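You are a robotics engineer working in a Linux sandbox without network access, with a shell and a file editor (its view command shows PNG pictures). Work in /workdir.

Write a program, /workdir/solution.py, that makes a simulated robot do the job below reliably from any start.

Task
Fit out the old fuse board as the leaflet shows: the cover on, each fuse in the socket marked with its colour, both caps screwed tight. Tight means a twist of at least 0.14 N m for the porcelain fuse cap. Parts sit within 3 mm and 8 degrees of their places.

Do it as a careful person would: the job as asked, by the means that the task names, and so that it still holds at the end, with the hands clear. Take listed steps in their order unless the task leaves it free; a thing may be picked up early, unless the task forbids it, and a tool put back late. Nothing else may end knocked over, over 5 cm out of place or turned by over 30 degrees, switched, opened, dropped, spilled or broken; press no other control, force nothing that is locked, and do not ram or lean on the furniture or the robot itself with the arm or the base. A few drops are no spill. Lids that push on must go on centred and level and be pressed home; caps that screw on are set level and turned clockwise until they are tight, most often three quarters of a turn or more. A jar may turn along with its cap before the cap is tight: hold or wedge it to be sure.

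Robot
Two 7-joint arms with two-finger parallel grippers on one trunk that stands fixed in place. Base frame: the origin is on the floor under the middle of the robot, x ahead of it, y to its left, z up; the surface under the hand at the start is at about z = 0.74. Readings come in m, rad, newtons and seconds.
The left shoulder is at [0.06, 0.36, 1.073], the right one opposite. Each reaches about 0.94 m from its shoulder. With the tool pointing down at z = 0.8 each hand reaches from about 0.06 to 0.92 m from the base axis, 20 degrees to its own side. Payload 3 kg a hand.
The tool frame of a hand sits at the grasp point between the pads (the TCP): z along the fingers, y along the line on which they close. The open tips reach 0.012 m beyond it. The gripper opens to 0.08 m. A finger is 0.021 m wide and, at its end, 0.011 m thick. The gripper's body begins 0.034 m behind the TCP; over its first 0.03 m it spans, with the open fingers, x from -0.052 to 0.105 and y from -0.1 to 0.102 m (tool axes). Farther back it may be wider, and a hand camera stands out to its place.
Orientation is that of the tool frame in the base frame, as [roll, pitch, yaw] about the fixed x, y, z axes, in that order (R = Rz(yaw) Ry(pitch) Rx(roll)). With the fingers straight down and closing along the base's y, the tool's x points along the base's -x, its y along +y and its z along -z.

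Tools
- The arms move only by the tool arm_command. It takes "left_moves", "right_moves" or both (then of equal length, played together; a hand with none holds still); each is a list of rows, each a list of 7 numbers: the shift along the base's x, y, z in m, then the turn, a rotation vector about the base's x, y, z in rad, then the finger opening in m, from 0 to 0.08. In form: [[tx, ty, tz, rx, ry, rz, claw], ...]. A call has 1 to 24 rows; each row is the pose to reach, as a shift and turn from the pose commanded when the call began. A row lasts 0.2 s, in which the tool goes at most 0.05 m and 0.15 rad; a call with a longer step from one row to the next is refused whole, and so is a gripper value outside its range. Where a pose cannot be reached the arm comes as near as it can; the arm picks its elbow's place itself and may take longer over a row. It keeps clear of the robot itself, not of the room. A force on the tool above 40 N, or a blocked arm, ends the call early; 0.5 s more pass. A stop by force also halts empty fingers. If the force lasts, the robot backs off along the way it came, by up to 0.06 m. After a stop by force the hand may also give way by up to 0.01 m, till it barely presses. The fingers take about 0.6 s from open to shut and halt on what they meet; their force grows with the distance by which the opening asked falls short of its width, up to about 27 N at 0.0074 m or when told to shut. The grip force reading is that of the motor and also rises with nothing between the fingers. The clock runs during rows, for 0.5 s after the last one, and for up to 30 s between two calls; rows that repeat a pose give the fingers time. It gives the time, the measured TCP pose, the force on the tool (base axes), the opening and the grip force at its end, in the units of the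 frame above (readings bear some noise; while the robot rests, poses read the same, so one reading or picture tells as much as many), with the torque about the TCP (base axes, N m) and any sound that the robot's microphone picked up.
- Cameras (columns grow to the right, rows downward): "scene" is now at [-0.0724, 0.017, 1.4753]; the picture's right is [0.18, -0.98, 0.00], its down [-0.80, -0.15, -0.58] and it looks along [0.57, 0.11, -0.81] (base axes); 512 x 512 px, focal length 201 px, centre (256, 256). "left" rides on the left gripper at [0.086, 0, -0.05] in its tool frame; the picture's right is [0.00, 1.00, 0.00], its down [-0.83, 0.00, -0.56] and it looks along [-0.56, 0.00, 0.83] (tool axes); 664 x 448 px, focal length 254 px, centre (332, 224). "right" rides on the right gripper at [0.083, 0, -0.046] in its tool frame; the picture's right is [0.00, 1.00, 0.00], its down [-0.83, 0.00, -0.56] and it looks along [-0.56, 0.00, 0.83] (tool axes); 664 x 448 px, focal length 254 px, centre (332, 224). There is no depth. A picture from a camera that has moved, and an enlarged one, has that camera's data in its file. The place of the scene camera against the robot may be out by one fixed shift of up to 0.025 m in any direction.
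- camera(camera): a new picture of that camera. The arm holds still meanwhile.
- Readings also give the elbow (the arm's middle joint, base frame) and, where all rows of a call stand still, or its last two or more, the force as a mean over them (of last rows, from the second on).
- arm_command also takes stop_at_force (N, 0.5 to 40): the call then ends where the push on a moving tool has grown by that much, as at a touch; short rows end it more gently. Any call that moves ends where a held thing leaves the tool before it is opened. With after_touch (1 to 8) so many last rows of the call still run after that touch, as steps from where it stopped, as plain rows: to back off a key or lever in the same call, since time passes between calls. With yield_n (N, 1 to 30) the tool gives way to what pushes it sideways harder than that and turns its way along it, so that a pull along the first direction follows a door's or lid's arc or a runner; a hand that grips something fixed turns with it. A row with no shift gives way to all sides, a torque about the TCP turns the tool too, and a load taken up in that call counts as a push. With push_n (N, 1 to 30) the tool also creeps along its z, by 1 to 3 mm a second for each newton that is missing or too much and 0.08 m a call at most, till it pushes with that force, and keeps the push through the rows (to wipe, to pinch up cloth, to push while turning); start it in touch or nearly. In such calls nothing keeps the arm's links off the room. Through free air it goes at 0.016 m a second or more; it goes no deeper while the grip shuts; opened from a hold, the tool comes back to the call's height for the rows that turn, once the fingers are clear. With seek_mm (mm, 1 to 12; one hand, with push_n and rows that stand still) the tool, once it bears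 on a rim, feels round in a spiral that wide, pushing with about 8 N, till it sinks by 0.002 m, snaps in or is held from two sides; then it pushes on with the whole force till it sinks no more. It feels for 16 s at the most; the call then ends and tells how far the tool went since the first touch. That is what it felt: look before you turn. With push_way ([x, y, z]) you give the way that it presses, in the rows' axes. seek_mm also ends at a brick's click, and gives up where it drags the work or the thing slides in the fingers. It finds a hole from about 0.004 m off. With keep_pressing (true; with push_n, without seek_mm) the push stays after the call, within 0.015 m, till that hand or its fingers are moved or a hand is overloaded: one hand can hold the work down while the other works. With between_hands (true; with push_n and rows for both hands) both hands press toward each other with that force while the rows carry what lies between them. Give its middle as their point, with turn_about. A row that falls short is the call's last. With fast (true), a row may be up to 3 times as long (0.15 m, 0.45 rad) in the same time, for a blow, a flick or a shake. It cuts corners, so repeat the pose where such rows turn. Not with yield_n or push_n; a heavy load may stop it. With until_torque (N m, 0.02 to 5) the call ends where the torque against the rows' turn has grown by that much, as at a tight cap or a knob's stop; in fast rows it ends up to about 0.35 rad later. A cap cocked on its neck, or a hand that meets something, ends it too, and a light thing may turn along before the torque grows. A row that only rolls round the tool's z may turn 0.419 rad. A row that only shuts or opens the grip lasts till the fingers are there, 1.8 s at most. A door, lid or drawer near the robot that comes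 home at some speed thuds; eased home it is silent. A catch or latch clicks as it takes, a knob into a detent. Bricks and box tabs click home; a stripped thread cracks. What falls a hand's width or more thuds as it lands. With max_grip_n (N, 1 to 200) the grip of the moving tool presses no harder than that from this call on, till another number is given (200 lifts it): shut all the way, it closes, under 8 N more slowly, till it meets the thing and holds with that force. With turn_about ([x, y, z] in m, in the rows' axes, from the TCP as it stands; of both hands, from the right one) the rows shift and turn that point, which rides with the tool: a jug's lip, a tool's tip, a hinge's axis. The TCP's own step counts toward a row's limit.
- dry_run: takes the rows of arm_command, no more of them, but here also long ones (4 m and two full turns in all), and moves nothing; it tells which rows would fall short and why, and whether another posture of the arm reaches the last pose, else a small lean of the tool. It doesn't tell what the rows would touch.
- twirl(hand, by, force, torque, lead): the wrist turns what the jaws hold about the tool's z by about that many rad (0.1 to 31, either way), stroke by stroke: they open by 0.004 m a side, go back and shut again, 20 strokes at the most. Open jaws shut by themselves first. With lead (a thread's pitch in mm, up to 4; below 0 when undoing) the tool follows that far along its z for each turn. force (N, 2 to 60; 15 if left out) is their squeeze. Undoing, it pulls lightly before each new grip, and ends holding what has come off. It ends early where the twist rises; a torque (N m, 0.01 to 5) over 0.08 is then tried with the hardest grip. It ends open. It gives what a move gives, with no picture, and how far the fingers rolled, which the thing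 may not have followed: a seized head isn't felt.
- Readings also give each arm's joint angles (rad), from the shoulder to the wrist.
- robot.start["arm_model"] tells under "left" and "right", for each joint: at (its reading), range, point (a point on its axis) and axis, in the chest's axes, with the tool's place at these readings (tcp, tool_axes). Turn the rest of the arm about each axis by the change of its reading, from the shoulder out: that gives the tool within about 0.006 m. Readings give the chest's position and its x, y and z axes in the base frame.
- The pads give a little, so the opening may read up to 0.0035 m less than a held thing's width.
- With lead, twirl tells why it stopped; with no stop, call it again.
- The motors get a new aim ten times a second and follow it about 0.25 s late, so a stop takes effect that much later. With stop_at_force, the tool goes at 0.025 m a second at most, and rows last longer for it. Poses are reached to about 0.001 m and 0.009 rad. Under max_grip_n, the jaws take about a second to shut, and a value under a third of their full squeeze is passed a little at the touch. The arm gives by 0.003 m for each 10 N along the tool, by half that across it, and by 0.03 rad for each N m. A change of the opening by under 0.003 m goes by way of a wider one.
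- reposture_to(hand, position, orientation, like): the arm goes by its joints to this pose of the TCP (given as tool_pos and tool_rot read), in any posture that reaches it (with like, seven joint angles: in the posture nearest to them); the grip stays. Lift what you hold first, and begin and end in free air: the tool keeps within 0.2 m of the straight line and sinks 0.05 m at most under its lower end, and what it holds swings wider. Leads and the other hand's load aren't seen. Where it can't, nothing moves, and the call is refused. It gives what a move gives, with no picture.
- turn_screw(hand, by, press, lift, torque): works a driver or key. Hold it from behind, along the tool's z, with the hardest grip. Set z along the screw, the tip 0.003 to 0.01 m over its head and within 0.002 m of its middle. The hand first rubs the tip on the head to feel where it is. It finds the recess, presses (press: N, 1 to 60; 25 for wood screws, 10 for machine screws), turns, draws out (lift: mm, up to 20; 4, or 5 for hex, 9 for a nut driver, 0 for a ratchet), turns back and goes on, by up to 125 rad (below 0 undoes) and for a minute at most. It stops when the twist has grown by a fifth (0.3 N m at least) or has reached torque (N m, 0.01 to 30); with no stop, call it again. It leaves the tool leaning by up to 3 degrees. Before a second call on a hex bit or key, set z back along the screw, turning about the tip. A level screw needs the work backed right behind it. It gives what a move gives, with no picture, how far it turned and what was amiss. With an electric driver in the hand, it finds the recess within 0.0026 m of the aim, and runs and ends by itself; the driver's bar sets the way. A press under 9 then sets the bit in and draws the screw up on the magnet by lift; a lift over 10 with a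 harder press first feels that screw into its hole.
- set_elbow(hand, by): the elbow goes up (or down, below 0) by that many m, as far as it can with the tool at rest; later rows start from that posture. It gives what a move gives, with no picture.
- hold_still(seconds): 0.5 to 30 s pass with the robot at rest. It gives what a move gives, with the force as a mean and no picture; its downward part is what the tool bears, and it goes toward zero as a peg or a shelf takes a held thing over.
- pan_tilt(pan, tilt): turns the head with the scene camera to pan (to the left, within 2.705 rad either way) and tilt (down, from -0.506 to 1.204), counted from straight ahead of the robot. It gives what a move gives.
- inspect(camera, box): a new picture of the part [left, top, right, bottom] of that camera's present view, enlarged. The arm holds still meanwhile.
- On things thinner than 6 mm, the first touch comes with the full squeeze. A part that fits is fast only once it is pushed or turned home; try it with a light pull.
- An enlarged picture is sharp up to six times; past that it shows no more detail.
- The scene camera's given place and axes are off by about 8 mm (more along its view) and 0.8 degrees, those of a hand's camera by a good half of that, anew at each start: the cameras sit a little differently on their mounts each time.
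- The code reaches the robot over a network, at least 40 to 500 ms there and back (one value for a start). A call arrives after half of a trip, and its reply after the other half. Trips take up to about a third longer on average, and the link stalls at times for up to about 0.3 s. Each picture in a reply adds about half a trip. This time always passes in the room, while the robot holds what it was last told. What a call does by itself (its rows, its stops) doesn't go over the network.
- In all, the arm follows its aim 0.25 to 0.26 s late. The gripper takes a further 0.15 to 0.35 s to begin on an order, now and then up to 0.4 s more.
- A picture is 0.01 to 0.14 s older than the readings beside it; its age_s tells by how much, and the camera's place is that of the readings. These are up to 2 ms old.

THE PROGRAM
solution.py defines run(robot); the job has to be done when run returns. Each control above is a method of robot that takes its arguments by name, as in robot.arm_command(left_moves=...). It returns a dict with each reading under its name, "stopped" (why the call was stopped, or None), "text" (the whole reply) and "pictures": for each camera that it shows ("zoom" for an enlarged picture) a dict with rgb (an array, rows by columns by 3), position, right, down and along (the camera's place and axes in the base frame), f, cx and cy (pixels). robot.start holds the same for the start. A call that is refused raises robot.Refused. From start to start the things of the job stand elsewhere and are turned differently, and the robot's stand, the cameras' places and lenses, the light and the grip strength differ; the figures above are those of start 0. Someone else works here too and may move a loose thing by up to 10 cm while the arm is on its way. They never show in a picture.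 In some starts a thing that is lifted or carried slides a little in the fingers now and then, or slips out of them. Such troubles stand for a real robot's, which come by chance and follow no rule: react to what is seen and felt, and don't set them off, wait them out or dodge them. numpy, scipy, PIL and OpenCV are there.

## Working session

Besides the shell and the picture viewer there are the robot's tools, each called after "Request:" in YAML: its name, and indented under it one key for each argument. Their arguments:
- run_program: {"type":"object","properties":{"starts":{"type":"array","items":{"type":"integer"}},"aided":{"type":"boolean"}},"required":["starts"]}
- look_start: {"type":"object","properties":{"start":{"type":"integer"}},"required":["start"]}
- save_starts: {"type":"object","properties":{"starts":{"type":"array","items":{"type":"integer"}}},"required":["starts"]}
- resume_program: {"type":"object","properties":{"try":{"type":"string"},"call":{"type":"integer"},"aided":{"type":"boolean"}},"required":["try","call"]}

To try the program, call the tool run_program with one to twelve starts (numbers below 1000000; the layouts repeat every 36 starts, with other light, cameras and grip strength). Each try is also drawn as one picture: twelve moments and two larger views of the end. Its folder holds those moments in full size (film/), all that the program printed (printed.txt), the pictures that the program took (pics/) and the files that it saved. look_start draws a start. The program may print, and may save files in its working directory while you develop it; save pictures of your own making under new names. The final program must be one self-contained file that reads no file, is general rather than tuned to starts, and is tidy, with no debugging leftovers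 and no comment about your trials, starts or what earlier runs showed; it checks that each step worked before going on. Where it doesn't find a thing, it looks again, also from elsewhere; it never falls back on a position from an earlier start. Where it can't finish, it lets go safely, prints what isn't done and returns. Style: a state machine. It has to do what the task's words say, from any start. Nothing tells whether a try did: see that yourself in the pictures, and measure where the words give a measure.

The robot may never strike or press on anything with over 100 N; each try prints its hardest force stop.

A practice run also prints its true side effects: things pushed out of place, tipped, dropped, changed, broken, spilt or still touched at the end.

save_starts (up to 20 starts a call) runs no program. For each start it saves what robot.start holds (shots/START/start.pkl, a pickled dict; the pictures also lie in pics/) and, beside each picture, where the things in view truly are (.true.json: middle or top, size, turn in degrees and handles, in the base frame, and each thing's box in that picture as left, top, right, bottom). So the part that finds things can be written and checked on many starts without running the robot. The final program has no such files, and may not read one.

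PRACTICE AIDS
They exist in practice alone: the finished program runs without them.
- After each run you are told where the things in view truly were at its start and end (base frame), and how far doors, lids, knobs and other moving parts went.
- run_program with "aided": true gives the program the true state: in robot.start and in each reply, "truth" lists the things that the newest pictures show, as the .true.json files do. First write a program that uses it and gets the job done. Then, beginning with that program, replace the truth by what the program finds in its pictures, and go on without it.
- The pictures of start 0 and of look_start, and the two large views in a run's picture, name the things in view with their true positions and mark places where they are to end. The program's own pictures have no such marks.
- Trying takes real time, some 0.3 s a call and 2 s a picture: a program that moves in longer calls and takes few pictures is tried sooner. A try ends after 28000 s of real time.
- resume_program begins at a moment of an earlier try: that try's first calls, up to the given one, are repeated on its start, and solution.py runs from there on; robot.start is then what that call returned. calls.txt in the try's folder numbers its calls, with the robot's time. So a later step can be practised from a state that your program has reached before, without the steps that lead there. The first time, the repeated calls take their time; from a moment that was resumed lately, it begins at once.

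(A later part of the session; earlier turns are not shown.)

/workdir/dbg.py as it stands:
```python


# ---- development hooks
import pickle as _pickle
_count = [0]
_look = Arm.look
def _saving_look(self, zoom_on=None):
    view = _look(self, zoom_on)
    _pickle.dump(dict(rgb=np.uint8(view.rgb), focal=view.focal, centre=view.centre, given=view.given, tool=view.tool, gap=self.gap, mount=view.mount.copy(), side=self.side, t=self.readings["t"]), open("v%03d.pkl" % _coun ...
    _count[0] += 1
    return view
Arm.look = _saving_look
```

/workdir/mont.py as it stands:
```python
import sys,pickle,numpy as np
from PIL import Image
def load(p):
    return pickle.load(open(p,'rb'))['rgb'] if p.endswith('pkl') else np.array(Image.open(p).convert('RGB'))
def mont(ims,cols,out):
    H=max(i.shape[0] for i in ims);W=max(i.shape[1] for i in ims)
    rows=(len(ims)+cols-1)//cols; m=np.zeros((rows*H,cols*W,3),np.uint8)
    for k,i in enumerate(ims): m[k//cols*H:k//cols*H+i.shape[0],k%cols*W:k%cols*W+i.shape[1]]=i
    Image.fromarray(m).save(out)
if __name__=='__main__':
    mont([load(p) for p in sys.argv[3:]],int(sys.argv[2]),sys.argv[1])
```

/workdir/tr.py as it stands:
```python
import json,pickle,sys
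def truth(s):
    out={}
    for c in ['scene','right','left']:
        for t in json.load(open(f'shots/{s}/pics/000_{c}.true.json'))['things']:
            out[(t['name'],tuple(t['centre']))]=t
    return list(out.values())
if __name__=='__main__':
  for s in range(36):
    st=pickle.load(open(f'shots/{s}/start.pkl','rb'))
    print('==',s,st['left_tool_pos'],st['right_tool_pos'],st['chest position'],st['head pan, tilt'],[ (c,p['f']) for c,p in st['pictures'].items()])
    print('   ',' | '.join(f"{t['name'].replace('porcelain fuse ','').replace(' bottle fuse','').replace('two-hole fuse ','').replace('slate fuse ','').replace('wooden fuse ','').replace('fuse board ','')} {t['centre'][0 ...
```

```bash
cd /workdir && cat build.sh && cat src/a_shapes.py && cat src/b_vision.py
```

```text
#!/bin/bash
cd /workdir; cat src/[a-z]_*.py > main.py; if [ "$1" = clean ]; then cp main.py solution.py; else cat main.py dbg.py > solution.py; fi
"""Fit out the fuse board: the cover, the green fuse, the red fuse, then both caps.

Things are found with the hand cameras, by laying their known outlines on the pictures' edges. Each part is
looked at before it is gripped, measured in the fingers before it is put in, and looked at again in its place.
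The job itself is the state machine Job at the end of this file.
"""
from dataclasses import dataclass
from functools import cached_property
from itertools import product

import cv2
import numpy as np
from scipy.spatial.transform import Rotation

MM = 0.001
TABLE = 0.74
UP = np.array([0.0, 0.0, 1.0])


class Setback(Exception):
    """A step did not work out."""


# ---------------------------------------------------------------- poses (4 x 4 matrices)

def frame(shift=(0, 0, 0), turn=(0, 0, 0)):
    """The pose with this shift and rotation vector."""
    pose = np.eye(4)
    pose[:3, :3] = cv2.Rodrigues(np.array(turn, float))[0]
    pose[:3, 3] = shift
    return pose


def spin(angle):
    return frame(turn=angle * UP)


def raised(pose, by):
    return frame(by * UP) @ pose


def inverse(pose):
    return np.linalg.inv(pose)


def apply(pose, points):
    return np.asarray(points) @ pose[:3, :3].T + pose[:3, 3]


def rotvec(pose):
    return Rotation.from_matrix(pose[:3, :3]).as_rotvec()


def unit(vectors):
    return vectors / (np.linalg.norm(vectors, axis=-1, keepdims=True) + 1e-12)


def distance(one, other):
    return float(np.linalg.norm(one - other))


def wrap(angle):
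    return (angle + np.pi) % (2 * np.pi) - np.pi


def swing(start, end):
    """The rotation vector that turns one direction into another by the shortest way."""
    normal = np.cross(start, end)
    return unit(normal) * np.arctan2(np.linalg.norm(normal), start @ end)


def pointing_down(at, yaw, tilt=0.0):
    """A tool pose. At yaw 0 the camera looks along +x; a positive tilt lifts the camera's side of the hand."""
    return frame(at, yaw * UP) @ frame(turn=(0, np.pi + tilt, 0))


# ---------------------------------------------------------------- shapes (mm, foot at z = 0)

def drum(material, *profile, at=(0, 0)):
    """A convex round piece, given by (radius, height) pairs."""
    angles = np.linspace(0, 2 * np.pi, 48, endpoint=False)
    circle = np.column_stack([np.cos(angles), np.sin(angles), 0 * angles])
    return material, np.vstack([circle * radius + (*at, z) for radius, z in profile]) * MM


def block(material, length, width, low, high, at=(0, 0), bevel=0):
    """A box with bevelled edges; points are spread over its top so that it can serve as an obstacle."""
    points = []
    for axis in range(3):
        half = np.array([length, width, high - low]) / 2 - bevel * (np.arange(3) != axis)
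        points += product(*((-h, h) for h in half))
    points += product(*(np.linspace(-h, h, int(h / 4) + 2) for h in half[:2]), [half[2]])
    return material, (np.array(points) + (*at, (low + high) / 2)) * MM


def fuse_shape(colour):
    return [drum("porcelain", (4.5, 6), (10.7, 12.4), (10.7, 19.6)),
            drum(colour, (10.75, 19.6), (10.75, 44.2)),
            drum("porcelain", (10.7, 44.2), (10.7, 45.7), (7, 50)),
            drum(colour, (4.6, 50.1))]


SOCKET_X, SOCKET_Y, LABEL_Y, SLAB_TOP = (-31, 31), 16, -38, 21


def board_shape(labels=("green", "red"), covered=False):
    pieces = [block("slate", 200, 130, 1, SLAB_TOP, bevel=2.4)]
    pieces += [drum("brass", (4.1, 21), (2.5, 22.8), at=at) for at in product((-88, 88), (-53, 53))]
    if covered:
        pieces.append(block("brown", 122, 54, SLAB_TOP, 57, at=(0, SOCKET_Y), bevel=1.2))
    for x, colour in zip(SOCKET_X, labels):
        at = x, SOCKET_Y
        if not covered:
            pieces.append(drum("porcelain", (22, SLAB_TOP), (22, 41.4), (19, 50.3), at=at))
        pieces += [drum("porcelain", (19, 57 if covered else 50.3), (19, 61.2), (18, 62.2), at=at),
                   drum("hollow", (14.5, 62), at=at), block(colour, 42, 28, 20.9, 21.1, at=(x, LABEL_Y))]
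    return pieces


SHAPES = {
    "board": board_shape(),
    "cover": [block("brown", 122, 54, 0, 36, bevel=1.2)] + [drum("dark", (20, 36.1), at=(x, 0)) for x in SOCKET_X],
    "green fuse": fuse_shape("green"),
    "red fuse": fuse_shape("red"),
    "cap": [drum("brass", (13.3, 0), (13.3, 13)), drum("porcelain", (17.1, 13), (17.2, 28.5), (15.1, 33)),
            drum("hollow", (5.8, 33.1))],
    "stand": [block("wood", 144, 44, 0, 26, bevel=1), drum("blue", (10.7, 26), (10.7, 50.2)),
              drum("porcelain", (10.7, 50.2), (10.7, 51.7), (7, 56)), drum("blue", (4.6, 56.1))],
    "leaflet": [("porcelain", np.array([(96.5 * x, 212 * y, 265 * (1 - abs(x)))
                                        for x, y in product(np.linspace(-1, 1, 41), np.linspace(-1, 1, 31))]) * MM)],
}


@dataclass(eq=False)
class Thing:
    kind: str
    pose: np.ndarray
    score: float = 0.0
    shape: list = None
    hidden_below: float = -1.0

    def __post_init__(self):
        self.shape = self.shape or SHAPES[self.kind]

    @property
    def at(self):
        return self.pose[:3, 3]

    @property
    def points(self):
        return apply(self.pose, np.vstack([points for _, points in self.shape]))


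# ---------------------------------------------------------------- seeing

# Range of (lightness, greenness, warmth) of each material, against the table's own.
MATERIALS = {
    "table": ((-1.0, 0.6), (-0.04, 0.05), (-0.08, 0.1)),
    "porcelain": ((-0.3, 1.2), (-0.14, -0.045), (-0.08, 0.14)),
    "slate": ((-1.6, -0.15), (-0.16, -0.055), (-0.22, 0.02)),
    "brown": ((-1.6, -0.15), (-0.28, -0.11), (0.06, 0.5)),
    "red": ((-1.0, 0.5), (-0.8, -0.22), (0.12, 0.8)),
    "green": ((-1.0, 0.4), (0.06, 0.6), (-0.3, 0.06)),
    "blue": ((-1.2, 0.3), (-0.3, -0.05), (-0.8, -0.2)),
    "brass": ((-1.0, 0.7), (-0.08, 0.2), (0.15, 0.7)),
    "wood": ((-0.5, 0.7), (-0.11, 0.03), (0.17, 0.5)),
    "dark": ((-2.6, -0.6), (-0.14, 0.08), (-0.15, 0.2)),
    "hollow": ((-2.0, 0.2), (-0.14, 0.1), (-0.15, 0.4)),
}
COLOUR_STEP = np.array([0.3, 0.04, 0.08])
TYPICAL = {name: np.mean(ranges, axis=1) / COLOUR_STEP for name, ranges in MATERIALS.items()}
OPPONENT = np.array([[0.33, 0.33, 0.33], [-3.0, 6.0, -3.0], [1.5, 0.0, -1.5]])
MASKED = 255
# What the hand hides of its own camera's picture: (inner y, outer y, z) of pad and finger, and the palm's edge.
FINGER_SECTIONS = ((0, 0.013, 0.014), (0, 0.013, -0.011)), ((0.002, 0.015, -0.008), (0.004, 0.036, -0.07))
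PALM_EDGE = 0.7


def colour_features(rgb):
    red, green, blue = np.moveaxis(np.log(np.maximum(rgb, 0) + 8), -1, 0)
    return np.stack([(red + green + blue) / 3, green - (red + blue) / 2, (red - blue) / 2], -1)


def sample(image, pixels, outside=0):
    """The image's values at (rows x columns x 2) pixel positions."""
    return cv2.remap(image, np.float32(pixels), None, cv2.INTER_LINEAR, borderValue=(outside,) * 3)


class View:
    """A hand camera's picture. mount, the correction of the camera's place, is shared by all its views."""

    def __init__(self, picture, tool, opening, mount):
        self.rgb = picture["rgb"].astype(np.float32)
        self.focal = picture["f"]
        self.centre = np.array([picture["cx"], picture["cy"]]) - 0.5
        axes = Rotation.from_matrix(np.column_stack([picture[k] for k in ("right", "down", "along")]))
        self.given = frame(picture["position"], axes.as_rotvec())
        self.tool, self.mount = tool, mount
        self.maps = {}
        self.masked = np.zeros(self.rgb.shape[:2], np.uint8)
        self.masked[max(0, int(self.centre[1] + PALM_EDGE * self.focal)):] = 1
        for side, section in product((-1, 1), FINGER_SECTIONS):
            self.hide(apply(tool, [(x, side * (opening / 2 + y), z) for inner, outer, z in section
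                                   for x, y in product((-0.012, 0.012), (inner, outer))]))

    @property
    def pose(self):
        return self.given @ frame(self.mount[:3], self.mount[3:])

    def project(self, points):
        pose = self.pose
        local = (points - pose[:3, 3]) @ pose[:3, :3]
        return self.centre + self.focal * local[..., :2] / np.maximum(local[..., 2:], 0.005)

    def hide(self, points):
        """Leave out of all searches what the picture shows between these points."""
        cv2.fillConvexPoly(self.masked, cv2.convexHull(np.int32(self.project(points))), 1)

    def shows(self, points):
        """For each point: is it in the picture, and not hidden?"""
        return sample(1 - np.float32(self.masked), self.project(points))

    @cached_property
    def colours(self):
        """Colour features of each pixel against those of the table round it."""
        features = colour_features(cv2.GaussianBlur(self.rgb, (0, 0), 0.8))
        coarse = features[::4, ::4]
        table = (np.abs(coarse[..., 1] - 0.12) < 0.05) & (coarse[..., 0] > np.median(coarse[..., 0]) - 0.7)
        usual = np.median(coarse[table], axis=0) if table.any() else np.float32([4.8, 0.11, 0.04])
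        weight = np.float32(table & (np.abs(coarse[..., 2] - usual[2]) < 0.12))
        local = cv2.GaussianBlur((coarse - usual) * weight[..., None], (0, 0), 9)
        local /= cv2.GaussianBlur(weight, (0, 0), 9)[..., None] + 0.03
        return features - usual - cv2.resize(local, features.shape[1::-1])

    def map(self, material):
        """How well each pixel fits a material, from 0 to 1."""
        if material not in self.maps:
            low, high = np.float32(MATERIALS[material]).T
            miss = (np.clip(self.colours, low, high) - self.colours) / np.float32(COLOUR_STEP)
            self.maps[material] = np.exp(-8 * (miss ** 2).sum(-1))
        return self.maps[material] * (1 - self.masked)

    def outlines(self, thing):
        """The thing's pieces from back to front: material, and the outline in its own axes and in pixels."""
        eye = apply(inverse(thing.pose), self.pose[:3, 3])
        found = []
        for material, points in thing.shape:
            pixels = self.project(apply(thing.pose, points))
            hull = cv2.convexHull(np.float32(pixels), returnPoints=False)[:, 0]
            order = abs(eye[2] - (points[0, 2] + points[-1, 2]) / 2), np.linalg.norm(eye - points[0])
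            found.append((order, material, points[hull], pixels[hull]))
        return [entry[1:] for entry in sorted(found, key=lambda entry: entry[0], reverse=True)]

    def draw(self, outlines):
        """An image of piece numbers; 0 is the background."""
        numbers = np.zeros(self.rgb.shape[:2], np.uint8)
        for number, (_, _, pixels) in enumerate(outlines, 1):
            cv2.fillConvexPoly(numbers, np.int32(np.clip(pixels, -3e4, 3e4) * 16), number, shift=4)
        numbers[self.masked > 0] = MASKED
        return numbers

    def edges(self, thing, reach):
        """Search the picture across the thing's outlines, up to reach pixels to each side.

        Gives points of the thing, their normals in the picture, the pixels where their edges are, and how
        clear each edge is."""
        outlines = self.outlines(thing)
        numbers = self.draw(outlines)
        typical = np.array([TYPICAL[name] for name in ["table"] + [entry[0] for entry in outlines]])
        points, normals, owners = [], [], []
        for number, (_, corners, pixels) in enumerate(outlines, 1):
            sides = np.roll(pixels, -1, axis=0) - pixels
            ends = np.r_[0, np.cumsum(np.linalg.norm(sides, axis=1))]
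            marks = np.linspace(0, ends[-1], int(np.clip(ends[-1] / 4, 12, 90)), endpoint=False)
            side = np.minimum(np.searchsorted(ends, marks, "right"), len(sides)) - 1
            points.append(np.column_stack([np.interp(marks, ends, np.r_[c, c[0]]) for c in corners.T]))
            normals.append(unit(sides[side]) @ [[0, -1], [1, 0]])
            owners.append(np.full(len(marks), number))
        points, normals, owners = map(np.concatenate, (points, normals, owners))
        pixels = self.project(apply(thing.pose, points))
        across = pixels[:, None] + normals[:, None] * np.array([[-1.5], [2.0], [-reach - 3], [reach + 3]])
        beside = cv2.remap(numbers, np.float32(across), None, cv2.INTER_NEAREST, borderValue=MASKED)
        keep = (beside[:, 0] == owners) & (beside[:, 1] < owners) & (beside[:, 2:] != MASKED).all(1)
        contrast = typical[owners] - typical[beside[:, 1] * keep]
        keep &= (np.linalg.norm(contrast, axis=1) > 1) & (points[:, 2] > thing.hidden_below)
        points, normals, pixels, contrast = points[keep], normals[keep], pixels[keep], unit(contrast[keep])
        if not keep.any():
            return points, normals, pixels, np.zeros(0)

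        steps = np.arange(-reach - 3, reach + 4)
        line = pixels[:, None] + normals[:, None] * steps[:, None]
        aside = normals[:, None, ::-1] * (1, -1)
        profile = sum(sample(self.rgb, line + k * aside) for k in (-1, 0, 1)) / 3
        features = colour_features(profile) / COLOUR_STEP
        drop = features[:, 1:-5] + features[:, 2:-4] - features[:, 4:-2] - features[:, 5:-1]
        response = np.einsum("nkc,nc->nk", drop, contrast) / 2
        best = np.argmax(response * (1 - 0.4 * (steps[3:-3] / reach) ** 2), axis=1)
        rows = np.arange(len(best))
        window = profile[rows[:, None], best[:, None] + np.arange(7)] @ OPPONENT.T
        inner, outer = window[:, :2].mean(1), window[:, -2:].mean(1)
        share = np.einsum("nkc,nc->nk", window[:, 1:-1] - outer[:, None], inner - outer)
        share /= ((inner - outer) ** 2).sum(1, keepdims=True) + 1e-6
        offset = steps[3:-3][best] + np.clip(share.sum(1) - 2.5, -1.5, 1.5)
        return points, normals, pixels + normals * offset[:, None], np.clip(response[rows, best] - 0.4, 0, 1)


def fit(thing, views, slack, start_within, axes=np.eye(4), mount_slack=np.zeros(6)):
    """Move a thing until its outlines lie on the pictures' edges, and score the match.

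    slack is how far it may stray along and about the axes (0: not at all). With mount_slack the camera's
    mount is fitted as well."""
    slack = np.r_[slack, mount_slack]
    free = slack > 0
    mount, first_mount, first = views[0].mount, views[0].mount.copy(), thing.pose
    pivot = frame(thing.points.mean(0), rotvec(axes))
    change = np.zeros(12)

    def settle(values):
        change[free] = values * slack[free]
        thing.pose = pivot @ frame(change[:3], change[3:6]) @ inverse(pivot) @ first
        mount[:] = first_mount + change[6:]

    def misses():
        return np.concatenate([((view.project(apply(thing.pose, points)) - seen) * normals).sum(1)
                               for view, (points, normals, seen, _) in zip(views, found)])

    values = np.zeros(free.sum())
    for within in start_within * np.array([1, 0.6, 0.3, 0.15, 0]):
        reaches = [int(np.clip(within * v.focal / np.linalg.norm(v.pose[:3, 3] - thing.at), 2, 30)) for v in views]
        found = [view.edges(thing, reach) for view, reach in zip(views, reaches)]
        clear = np.concatenate([entry[3] for entry in found])
        if clear.sum() < 8:
            thing.score = 0.0
            return thing
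        spread = np.concatenate([np.full(len(entry[3]), 0.3 * reach) for entry, reach in zip(found, reaches)])
        miss = misses()
        slopes = []
        for nudge in np.eye(len(values)) * 0.01:
            settle(values + nudge)
            slopes.append((misses() - miss) / 0.01)
        slopes, step = np.array(slopes), np.zeros(len(values))
        for _ in range(6):
            weight = 0.2 * clear / (spread ** 2 + (miss + step @ slopes) ** 2)
            step = -np.linalg.solve(slopes * weight @ slopes.T + np.eye(len(values)), slopes @ (weight * miss) + values)
        values += step
        settle(values)
    thing.score = float(np.mean(clear * (np.abs(misses()) < 1.3)))
    return thing
```

```bash
cd /workdir && cat src/c_detect.py && cat src/d_arm.py && cat src/e_job.py && cat dbg.py
```

```text
# For each kind: its telling material, the height and the radius of that patch, and the turns to try.
CUES = {
    "board": ("slate", 0.02, 0.09, np.arange(0, 360, 10)),
    "cover": ("brown", 0.025, 0.055, np.arange(0, 180, 10)),
    "stand": ("blue", 0.04, 0.016, np.arange(0, 180, 10)),
    "green fuse": ("green", 0.034, 0.014, [0]),
    "red fuse": ("red", 0.034, 0.014, [0]),
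    "cap": ("porcelain", 0.026, 0.017, [0]),
}
CELL = 0.003
GRID = np.stack(np.meshgrid(np.arange(0.1, 1.15, CELL), np.arange(-0.9, 0.65, CELL), [0.0]), -1)[:, :, 0]
DISC = np.array([spot for spot in product(np.linspace(-1, 1, 29), repeat=2) if np.hypot(*spot) <= 1])
ON_TABLE = np.array([0.01, 0.01, 0.004, 0, 0, 0.2])


def patches(view, material, height, radius):
    """Where on the table patches of a material stand out from it, the clearest first."""
    pixels = view.project(GRID + (TABLE + height) * UP)
    narrow, wide = ((int(factor * radius / CELL) | 1,) * 2 for factor in (1.7, 5))
    plan = sample(view.map(material), pixels)
    patch = cv2.blur(cv2.blur(plan, narrow), narrow) - 0.7 * cv2.blur(plan, wide)
    strength = patch * cv2.blur(sample(view.map("table"), pixels), wide) ** 2
    peaks = (patch == cv2.dilate(patch, np.ones(narrow))) & (strength > 0.005)
    return GRID[peaks][np.argsort(-strength[peaks])] + TABLE * UP


def best_by_colour(view, kind, poses, spread):
    """Of these poses, each also shifted by up to spread, the one that the picture's colours suit best."""
    nudges = np.array(list(product(np.linspace(-spread, spread, 9), repeat=2))) @ np.eye(2, 3)
    outline = view.project(Thing(kind, poses[0]).points)
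    probes = outline.mean(0) + 1.2 * np.linalg.norm(outline - outline.mean(0), axis=1).max() * DISC
    shifts = view.project(poses[0][:3, 3] + nudges) - view.project(poses[0][:3, 3])
    seen = {name: sample(view.map(name), probes[:, None] + shifts) * (2 if name in ("red", "green") else 1)
            for name in {"table"} | {material for material, _ in SHAPES[kind]}}
    matches = []
    for pose in poses:
        outlines = view.outlines(Thing(kind, pose))
        numbers = cv2.remap(view.draw(outlines), np.float32(probes[None]), None, cv2.INTER_NEAREST)[0]
        materials = ["table"] + [entry[0] for entry in outlines]
        matches.append(sum(seen[name][numbers == number].sum(0) for number, name in enumerate(materials)))
    pose, nudge = np.unravel_index(np.argmax(matches), np.shape(matches))
    return Thing(kind, frame(nudges[nudge]) @ poses[pose])


def share_in_view(view, thing):
    return float(view.shows(thing.points[None]).mean())


def detect(view, kind):
    """The things of one kind that a picture shows on the table, the surest first."""
    material, height, radius, turns = CUES[kind]
    slack = ON_TABLE * (1, 1, 1, 1, 1, len(turns) > 1)
    found = []
    for place in patches(view, material, height, radius)[:3 if len(turns) > 1 else 6]:
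        thing = best_by_colour(view, kind, [frame(place, np.radians(turn) * UP) for turn in turns], 0.01 + 0.3 * radius)
        if share_in_view(view, thing) > 0.6:
            fit(thing, [view], slack, 0.005 + 0.1 * radius)
            found.append(thing)
    return sorted(found, key=lambda thing: -thing.score)


def survey_maps(views):
    """Two maps of the table, 1 where it is bare, -1 where not, 0 where unseen: by the pictures' mean, and by any."""
    points = GRID + TABLE * UP
    bare = np.array([sample(view.map("table"), view.project(points)) for view in views])
    seen = np.array([view.shows(points) for view in views])
    return (2 * bare - seen).sum(0) / np.maximum(seen.sum(0), 1), 2 * bare.max(0) - seen.max(0)


def cells(points):
    return (points[..., :2] - GRID[0, 0, :2]) / CELL


def find_leaflets(views):
    """The leaflets, found by the notch of their width that they leave in the bare table."""
    plans, step = survey_maps(views), 0.005
    span = np.arange(-140, 141) * step
    patch = np.stack(np.meshgrid(span + 0.55, span, [0.0]), -1)[:, :, 0]
    depth, side = np.meshgrid(np.arange(-12, 13) * step, np.abs(np.arange(-50, 51)) * step)
    edge = np.float32(-np.sign(depth) * (np.abs(depth) < 0.027) * (side < 0.208))
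    ends = np.float32((depth > 0) * (side > 0.213) * (side < 0.242))
    found = []
    for angle in np.radians(np.arange(-90, 91, 2)):
        points = apply(spin(angle), patch)
        edge_fit, ends_fit = (cv2.filter2D(sample(plan, cells(points)), -1, kernel / np.abs(kernel).sum())
                              for plan, kernel in zip(plans, (edge, ends)))
        score = (edge_fit + 0.3 * ends_fit) * (edge_fit > 0.55) * (ends_fit > 0.2) * (patch[..., 0] > 0.3)
        peaks = (score == cv2.dilate(score, np.ones((41, 41)))) & (score > 0.75)
        found += [Thing("leaflet", frame(foot + TABLE * UP, angle * UP) @ frame((0.0965, 0, 0)), value)
                  for foot, value in zip(points[peaks], score[peaks])]
    return apart(found, 0.4)


def apart(things, distance):
    """The things without those that lie near a surer one."""
    kept = []
    for thing in sorted(things, key=lambda thing: -thing.score):
        if all(np.linalg.norm(thing.at - other.at) > distance for other in kept):
            kept.append(thing)
    return kept


# ---------------------------------------------------------------- moving

ROW_SHIFT, ROW_TURN, MAX_ROWS = 0.045, 0.14, 24
OVER_ALL = 1.05  # a height of the TCP at which the hand clears the leaflets
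# The hand as boxes (low and high corner, tool axes, y >= 0); the fingers' y counts from the pad's face.
FINGER_BOXES = np.array([[(-11, 0, -9), (11, 12, 12)], [(-11, 2, -34), (11, 25, -9)]]) * MM
BODY_BOXES = np.array([[(-31, 0, -105), (31, 103, -34)], [(-53, 0, -90), (0, 22, -38)],
                       [(0, 0, -80), (106, 22, -34)], [(-52, 0, -270), (52, 52, -105)]]) * MM


class Arm:
    """One arm with its hand and camera. readings, the robot's latest, is shared with the other arm."""

    def __init__(self, robot, side, readings):
        self.robot, self.side, self.readings = robot, side, readings
        model = robot.start["arm_model"][side]
        self.shoulder = np.add(readings["chest position"], np.array(model["point"][0]) @ readings["chest axes"])
        low, high = model["range"][6]
        self.mid_roll, self.half_roll = -(low + high) / 2, (high - low) / 2
        self.opening = 0.08
        self.mount = np.zeros(6)
        self.calibrated = False
        self.first_view = View(robot.start["pictures"][side], self.pose, self.gap, self.mount)
        self.camera = inverse(self.pose) @ self.first_view.given

    @property
    def pose(self):
        turn = Rotation.from_euler("xyz", self.readings[f"{self.side}_tool_rot"])
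        return frame(self.readings[f"{self.side}_tool_pos"], turn.as_rotvec())

    @property
    def gap(self):
        return self.readings[f"{self.side}_opening"]

    # -- what the arm can reach, and what it would touch

    def bearing(self, point):
        return np.arctan2(point[1] - self.shoulder[1], point[0] - self.shoulder[0])

    def split(self, pose):
        """A tool pose as position, lean, and roll from the middle of the wrist's range."""
        lean = swing(-UP, pose[:3, 2])
        ahead = -(frame(turn=-lean) @ pose)[:3, 0]
        roll = wrap(np.arctan2(ahead[1], ahead[0]) - self.bearing(pose[:3, 3]) - self.mid_roll)
        return np.r_[pose[:3, 3], lean, roll]

    def join(self, values):
        yaw = values[6] + self.mid_roll + self.bearing(values[:3])
        return frame(values[:3], values[3:6]) @ pointing_down((0, 0, 0), yaw)

    def wrist(self, pose):
        along = pose[:3, 2]
        flange = pose[:3, 3] - 0.207 * along
        out = flange - self.shoulder
        return flange - 0.088 * unit(out - (out @ along) * along)

    def reaches(self, pose):
        return 0.24 < distance(self.wrist(pose), self.shoulder) < 0.711 and abs(self.split(pose)[6]) < self.half_roll - 0.3

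    def drawn_in(self, pose):
        """The pose, moved level towards the shoulder as far as the arm's length asks."""
        while distance(self.wrist(pose), self.shoulder) > 0.69:
            pose = frame(0.01 * unit((self.shoulder - pose[:3, 3]) * (1, 1, 0))) @ pose
        return pose

    def clearance(self, pose, opening, points, fingers=True):
        """The least distance of hand and forearm from the table and from these points."""
        boxes = np.vstack([BODY_BOXES, FINGER_BOXES + (0, opening / 2, 0)]) if fingers else BODY_BOXES
        middles, halves = boxes.mean(1), np.ptp(boxes, axis=1) / 2
        down = np.array([pose[2, 0], -abs(pose[2, 1]), pose[2, 2]])
        gaps = [pose[2, 3] + (middles @ down - halves @ np.abs(down)).min() - TABLE]
        points = points[((points - pose[:3, 3]) ** 2).sum(1) < 0.16]
        if len(points):
            local = apply(inverse(pose), points)
            local[:, 1] = np.abs(local[:, 1])
            outside = np.maximum(np.abs(local[:, None] - middles) - halves, 0)
            gaps.append(np.sqrt((outside ** 2).sum(-1).min()))
            wrist = self.wrist(pose)
            forearm = wrist + np.outer((0, 0.1, 0.2), unit(self.shoulder - wrist))
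            gaps.append(np.sqrt(((points[:, None] - forearm) ** 2).sum(-1).min()) - 0.085)
        return min(gaps)

    def path(self, poses, step=0.005):
        """Close poses along straight legs through these, with the roll kept inside the wrist's range."""
        found = []
        for start, end in zip(map(self.split, poses), map(self.split, poses[1:])):
            length = max(distance(start[:3], end[:3]), distance(start[3:], end[3:]) / 4)
            found += map(self.join, np.linspace(start, end, int(length / step) + 2)[1:])
        return found

    def viewpoint(self, target, roll, tilt=0.0, height=OVER_ALL):
        """A tool pose at this height from which the camera faces the target."""
        pose = pointing_down((0, 0, height), self.bearing(target) + roll, tilt)
        camera = pose @ self.camera
        seen = camera[:3, 3] + camera[:3, 2] * (target[2] - camera[2, 3]) / camera[2, 2]
        return self.drawn_in(frame(target - seen) @ pose)

    # -- commands

    def call(self, control, **arguments):
        reply = getattr(self.robot, control)(**arguments)
        self.readings.update(reply)
        return reply

    def rows(self, rows, **options):
        """Play rows of shift and turn; tells whether the call was stopped."""
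        moves = [[*map(float, row), float(self.opening)] for row in rows]
        return bool(self.call("arm_command", **{f"{self.side}_moves": moves}, **options)["stopped"])

    def go(self, *poses, pace=1.0, **options):
        """Move through these poses; tells whether the move was stopped."""
        ahead = self.path([self.pose, *poses])
        while ahead:
            start, rows = self.pose, [np.zeros(6)]
            steps = [np.r_[pose[:3, 3] - start[:3, 3], rotvec(pose @ inverse(start))] for pose in ahead]
            for done, step in enumerate(steps, 1):
                following = (steps[done] if done < len(steps) else np.inf) - rows[-1]
                if np.linalg.norm(following[:3]) > ROW_SHIFT * pace or np.linalg.norm(following[3:]) > ROW_TURN:
                    rows.append(step)
                    if len(rows) > MAX_ROWS or np.linalg.norm(step[3:]) > 2.9:
                        break
            if self.rows(rows[1:], **options):
                return True
            ahead = ahead[done:]
        return False

    def settle(self, pose, within):
        """Nudge the tool, which stops a little short after each move, until it is this near the pose."""
        for _ in range(7):
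            now = self.pose
            shift, turn = pose[:3, 3] - now[:3, 3], rotvec(pose @ inverse(now))
            if np.linalg.norm(shift) > 0.02 or np.linalg.norm(turn) > 0.12:
                raise Setback("the arm fell short of its pose")
            if np.linalg.norm(shift * (1, 1, 0.5)) < within and np.linalg.norm(turn) < 0.015:
                return
            self.rows([0.7 * np.r_[shift, turn * (np.linalg.norm(turn) > 0.008)]])

    def grip(self, opening):
        self.opening = opening
        self.rows([np.zeros(6)])

    def look(self, zoom_on=None):
        """A new picture: the whole view, or enlarged so that it just holds these points."""
        if zoom_on is None:
            picture = self.robot.camera(camera=self.side)["pictures"][self.side]
        else:
            whole = self.first_view
            pixels = whole.project(apply(whole.tool @ inverse(self.pose), zoom_on))
            size = np.array(whole.rgb.shape[1::-1])
            half = size / 2 * np.clip((np.ptp(pixels, axis=0) / size).max() * 1.2, 0.25, 1)
            middle = np.clip((pixels.min(0) + pixels.max(0)) / 2, half, size - half)
            box = [int(value) for value in (*(middle - half), *(middle + half))]
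            picture = self.robot.inspect(camera=self.side, box=box)["pictures"]["zoom"]
        return View(picture, self.pose, self.gap, self.mount)


def run(robot):
    import time
    readings = dict(robot.start)
    arms = {s: Arm(robot, s, readings) for s in ("left", "right")}
    views = [a.first_view for a in arms.values()]
    left, arm = arms["left"], arms["right"]
    park = pointing_down(left.shoulder + (0.27, 0.08, 0.03), 0.3)
    left.go(raised(left.pose, max(0, OVER_ALL - left.pose[2, 3])), park)
    arm.go(raised(arm.pose, max(0.001, OVER_ALL - arm.pose[2, 3])))
    boards = [b for v in views for b in detect(v, "board") if b.score > 0.6]
    if not boards:
        arm.go(arm.viewpoint(np.array([0.6, -0.25, TABLE]), 0, -0.2)); views.append(arm.look())
        boards = detect(views[-1], "board")
    board = max(boards, key=lambda b: b.score)
    zooms = []
    for roll in (-1.0, 0, 1.0):
        goal = arm.viewpoint(board.at + 0.03 * UP, roll, -0.2)
        arm.go(goal)
        print(readings["t"], arm.split(arm.pose)[6].round(2), readings["right_joint angles"], (arm.pose[:3, 3] - goal[:3, 3]).round(4))
        views.append(arm.look()); zooms.append(arm.look(board.points))
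    board.pose[2, 3] = TABLE
    fit(board, zooms, (0.01, 0.01, 0, 0, 0, 0.1), 0.015, mount_slack=[0.004] * 3 + [0.006] * 3)
    print(board.at, board.score, arm.mount * 1000)


# ---- development hooks
import pickle as _pickle
_count = [0]
_look = Arm.look
def _saving_look(self, zoom_on=None):
    view = _look(self, zoom_on)
    _pickle.dump(dict(rgb=np.uint8(view.rgb), focal=view.focal, centre=view.centre, given=view.given, tool=view.tool, gap=self.gap, mount=view.mount.copy(), side=self.side, t=self.readings["t"]), open("v%03d.pkl" % _count[0], "wb"))
    _count[0] += 1
    return view
Arm.look = _saving_look
```

```bash
cd /workdir && cat tl.py && cat lay.py && python3 lay.py | head -60 && ls && ls runs
```

```text
import pickle,numpy as np,cv2,json,time
from scipy.spatial.transform import Rotation
import main as S
from tr import truth
from mont import mont
np.set_printoptions(precision=2,suppress=True,linewidth=200)
KIND={'slate fuse board':'board','two-hole fuse cover':'cover','red bottle fuse':'red fuse','green bottle fuse':'green fuse','porcelain fuse cap':'cap','wooden fuse stand':'stand'}
def toolpose(r,h): return S.frame(r[h+'_tool_pos'],Rotation.from_euler('xyz',r[h+'_tool_rot']).as_rotvec())
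def startview(s,h):
    st=pickle.load(open(f'shots/{s}/start.pkl','rb'))
    return S.View(st['pictures'][h],toolpose(st,h),st[h+'_opening'],np.zeros(6))
def pklview(f,mount):
    p=pickle.load(open(f,'rb')); r=p['reading']; h=p.get('hand','right')
    if h+'_tool_pos' in r: return S.View(p,toolpose(r,h),r[h+'_opening'],mount)
    v=S.View(p,np.eye(4),0.08,mount)
    cam=np.eye(4); cam[:3,:3]=np.array([[0,1,0],[-.8267,0,-.5625],[-.5625,0,.8267]]).T; cam[:3,3]=(0.0864,0,-0.05); v.tool=v.given@np.linalg.inv(cam); return v
def things(s):
    return [S.Thing(KIND[t['name']],S.frame((*t['centre'][:2],S.TABLE),(0,0,np.radians(t['yaw'])))) for t in truth(s) if t['name'] in KIND]
def overlay(v,ths,scale=2,crop=None,pad=25):
    im=cv2.resize(np.uint8(v.rgb),None,fx=scale,fy=scale,interpolation=cv2.INTER_CUBIC); allp=[]
    for th in ths:
        pts,n,seen,cl=v.edges(th,2); px=v.project(S.apply(th.pose,pts)); allp.append(px)
        for p,q,c in zip(px,seen,cl):
            good=c>0.5 and np.linalg.norm(p-q)<1.3
            cv2.circle(im,tuple(np.int32(((p+.5)*scale-.5)*16)),16,(0,255,255) if good else (255,0,255),-1,cv2.LINE_AA,4)
    if crop:
        a=np.vstack(allp); lo=np.maximum((a.min(0)-pad)*scale,0).astype(int); hi=((a.max(0)+pad)*scale).astype(int); im=im[lo[1]:hi[1],lo[0]:hi[0]]
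    return im
import pickle,numpy as np
from tr import truth
for s in range(36):
    st=pickle.load(open(f'shots/{s}/start.pkl','rb'))
    T=truth(s)
    b=[t for t in T if t['name']=='slate fuse board'][0]
    c=np.array(b['centre'][:2]); y=np.radians(b['yaw']); R=np.array([[np.cos(y),np.sin(y)],[-np.sin(y),np.cos(y)]])
    sh={'two-hole fuse cover':'cov','red bottle fuse':'R','green bottle fuse':'G','porcelain fuse cap':'cap','wooden fuse stand':'st'}
    print(s,'B %.2f,%.2f y%d'%(*c,b['yaw']),'|',' '.join('%s %.2f,%.2f'%(sh.get(t['name'],t['name'][:12]),*t['centre'][:2])+(' y%d'%t['yaw'] if t['name'] in('two-hole fuse cover',) else '') for t in sorted(T,key=lambda t:t['name']) if t['name'] in sh), '|', set(t['name'] for t in T)-set(sh)-{'slate fuse board','blue bottle fuse'} or '')
0 B 0.60,-0.04 y59 | G 0.69,-0.15 cap 0.66,0.24 cap 0.74,-0.12 R 0.59,0.13 cov 0.84,-0.33 y37 st 0.45,0.09 | 
1 B 0.64,-0.02 y-83 | G 0.58,0.14 cap 0.43,0.00 cap 0.75,0.07 R 0.51,0.10 cov 0.81,-0.17 y-44 st 0.45,0.09 | {'fuse board leaflet'}
2 B 0.34,-0.45 y-64 | G 0.48,-0.45 cap 0.45,-0.27 cap 0.52,-0.60 R 0.41,-0.20 cov 0.36,-0.68 y-167 st 0.33,-0.20 | {'fuse board leaflet'}
3 B 0.57,-0.16 y143 | G 0.40,-0.14 cap 0.62,0.16 cap 0.40,-0.23 R 0.51,0.04 cov 0.53,-0.35 y-40 st 0.48,0.14 | {'porcelain switch insert', 'fuse board leaflet'}
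4 B 0.68,-0.05 y16 | G 0.51,0.18 cap 0.59,0.19 cap 0.88,-0.09 R 0.68,0.18 cov 0.81,-0.21 y130 st 0.52,0.09 | 
5 B 0.65,-0.14 y-22 | G 0.42,0.10 cap 0.63,0.06 cap 0.74,-0.02 R 0.62,0.13 cov 0.92,-0.28 y40 st 0.48,-0.02 | 
6 B 0.71,-0.11 y-66 | G 0.53,0.14 cap 0.49,-0.04 cap 0.82,0.01 R 0.71,0.14 cov 0.81,-0.32 y45 st 0.52,0.02 | {'fuse board leaflet'}
7 B 0.72,-0.12 y-103 | G 0.57,0.09 cap 0.66,0.08 cap 0.92,-0.26 R 0.66,-0.28 cov 0.82,-0.36 y-81 st 0.48,-0.02 | {'fuse board leaflet'}
8 B 0.46,-0.17 y89 | G 0.33,-0.07 cap 0.52,0.13 cap 0.51,-0.33 R 0.45,0.02 cov 0.45,-0.46 y-81 st 0.38,0.04 | {'fuse board leaflet'}
9 B 0.72,-0.12 y-40 | G 0.65,-0.20 cap 0.53,0.02 cap 0.68,-0.27 R 0.62,0.02 cov 0.89,-0.26 y-89 st 0.48,-0.02 | {'fuse board leaflet'}
10 B 0.44,-0.63 y-94 | G 0.34,-0.39 cap 0.42,-0.27 cap 0.44,-0.48 R 0.25,-0.34 cov 0.30,-0.55 y-117 st 0.33,-0.20 | {'fuse board leaflet'}
11 B 0.45,-0.16 y-96 | G 0.50,0.00 cap 0.51,0.13 cap 0.57,-0.24 R 0.54,0.00 cov 0.41,-0.42 y-75 st 0.38,0.04 | {'fuse board leaflet'}
12 B 0.52,-0.08 y-176 | G 0.46,0.03 cap 0.66,-0.15 cap 0.49,-0.22 R 0.40,0.20 cov 0.50,-0.33 y100 st 0.48,0.14 | {'fuse board leaflet'}
13 B 0.73,-0.08 y-129 | G 0.80,-0.18 cap 0.65,0.09 cap 0.72,-0.26 R 0.45,0.12 cov 0.83,-0.30 y-38 st 0.52,0.02 | 
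14 B 0.37,-0.11 y-82 | G 0.45,0.23 cap 0.52,-0.01 cap 0.59,-0.08 R 0.47,0.13 cov 0.37,-0.42 y-162 st 0.38,0.14 | {'fuse board leaflet'}
15 B 0.66,-0.05 y75 | G 0.49,0.13 cap 0.53,0.16 cap 0.68,-0.27 R 0.25,0.11 cov 0.91,-0.12 y-131 st 0.41,0.05 | {'fuse board leaflet'}
16 B 0.43,-0.48 y-81 | G 0.43,-0.33 cap 0.41,-0.28 cap 0.45,-0.66 R 0.35,-0.05 cov 0.29,-0.61 y-102 st 0.33,-0.20 | {'fuse board leaflet'}
17 B 0.54,-0.18 y36 | G 0.47,0.10 cap 0.44,0.05 cap 0.36,-0.12 R 0.54,0.18 cov 0.58,0.04 y85 st 0.43,0.29 | {'porcelain switch insert', 'fuse board leaflet', 'knurled brass ring'}
18 B 0.69,-0.07 y-44 | G 0.82,-0.02 cap 0.55,0.11 cap 0.59,0.06 R 0.52,-0.06 cov 0.93,-0.18 y100 st 0.48,0.05 | {'fuse board leaflet'}
19 B 0.73,-0.15 y-165 | G 0.65,-0.03 cap 0.63,0.03 cap 0.81,-0.35 R 0.59,-0.09 cov 0.89,-0.26 y71 st 0.48,-0.02 | {'fuse board leaflet'}
20 B 0.65,-0.02 y161 | G 0.52,0.32 cap 0.51,0.07 cap 0.73,0.12 R 0.40,0.04 cov 0.90,-0.12 y134 st 0.41,0.12 | {'fuse board leaflet'}
21 B 0.67,-0.04 y44 | G 0.61,0.15 cap 0.52,0.18 cap 0.82,0.02 R 0.42,0.02 cov 0.82,-0.18 y148 st 0.45,0.09 | 
22 B 0.64,-0.05 y130 | G 0.44,-0.06 cap 0.58,0.11 cap 0.81,-0.06 R 0.53,0.08 cov 0.79,-0.23 y-13 st 0.41,0.05 | {'fuse board leaflet'}
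23 B 0.46,-0.02 y-177 | G 0.57,0.11 cap 0.37,-0.13 cap 0.45,-0.20 R 0.51,0.18 cov 0.55,-0.23 y172 st 0.38,0.14 | {'fuse board leaflet'}
24 B 0.70,-0.02 y-159 | G 0.57,0.14 cap 0.51,0.17 cap 0.78,-0.22 R 0.47,-0.01 cov 0.59,-0.17 y-44 st 0.45,0.09 | {'fuse board leaflet'}
25 B 0.55,-0.16 y-96 | G 0.45,-0.23 cap 0.69,0.04 cap 0.72,-0.27 R 0.47,0.13 cov 0.71,-0.13 y-92 st 0.53,0.10 | {'fuse board leaflet'}
26 B 0.58,-0.06 y-41 | G 0.35,0.03 cap 0.59,0.09 cap 0.65,-0.21 R 0.45,0.16 cov 0.71,-0.31 y-65 st 0.41,0.05 | {'fuse board leaflet'}
27 B 0.64,-0.06 y-67 | G 0.61,0.14 cap 0.47,0.14 cap 0.70,0.07 R 0.55,-0.17 cov 0.85,-0.15 y-109 st 0.41,0.05 | {'fuse board leaflet'}
28 B 0.74,-0.12 y41 | G 0.58,-0.14 cap 0.59,0.08 cap 0.78,-0.29 R 0.40,0.04 cov 0.88,-0.31 y57 st 0.52,-0.05 | {'fuse board leaflet'}
29 B 0.68,-0.12 y-47 | G 0.79,-0.02 cap 0.59,-0.19 cap 0.63,-0.24 R 0.50,-0.13 cov 0.85,-0.26 y51 st 0.48,-0.02 | 
30 B 0.61,-0.07 y-48 | G 0.52,-0.15 cap 0.69,0.06 cap 0.75,-0.27 R 0.49,-0.10 cov 0.84,-0.21 y25 st 0.41,0.05 | {'fuse board leaflet'}
31 B 0.78,-0.13 y-145 | G 0.36,0.28 cap 0.39,0.05 cap 0.57,0.08 R 0.59,0.17 cov 0.54,-0.03 y172 st 0.41,0.12 | {'fuse board leaflet'}
32 B 0.62,-0.10 y-81 | G 0.78,-0.05 cap 0.52,0.07 cap 0.84,-0.15 R 0.46,0.12 cov 0.78,-0.32 y-104 st 0.45,0.02 | {'fuse board leaflet'}
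33 B 0.73,-0.13 y148 | G 0.41,0.12 cap 0.62,0.12 cap 0.79,0.02 R 0.66,0.07 cov 0.85,-0.30 y-158 st 0.52,0.02 | 
34 B 0.67,-0.09 y40 | G 0.56,0.00 cap 0.59,-0.23 cap 0.91,-0.15 R 0.36,0.08 cov 0.82,-0.29 y55 st 0.45,0.02 | {'fuse board leaflet'}
35 B 0.64,-0.06 y140 | G 0.81,-0.07 cap 0.39,0.17 cap 0.63,-0.25 R 0.56,-0.16 cov 0.74,-0.21 y-152 st 0.41,0.05 | {'fuse board leaflet'}
body.py
build.sh
dbg.py
devlib.py
geo1.py
geo2.py
geo3.py
lay.py
m17r.npy
main.py
mont.py
pics
plot6.py
runs
shapefit.py
shots
solution.py
src
start0
stat0.py
stat1.py
t1.py
t2.py
t3.py
t4.py
t5.py
t6.py
t7.py
t8.py
tl.py
tr.py
002_start1
004_start17
005_start17
006_start17
007_start17
008_start17
009_start17
010_start17
011_start17
012_start17
013_start18
014_start1
014_start2
014_start20
014_start5
```

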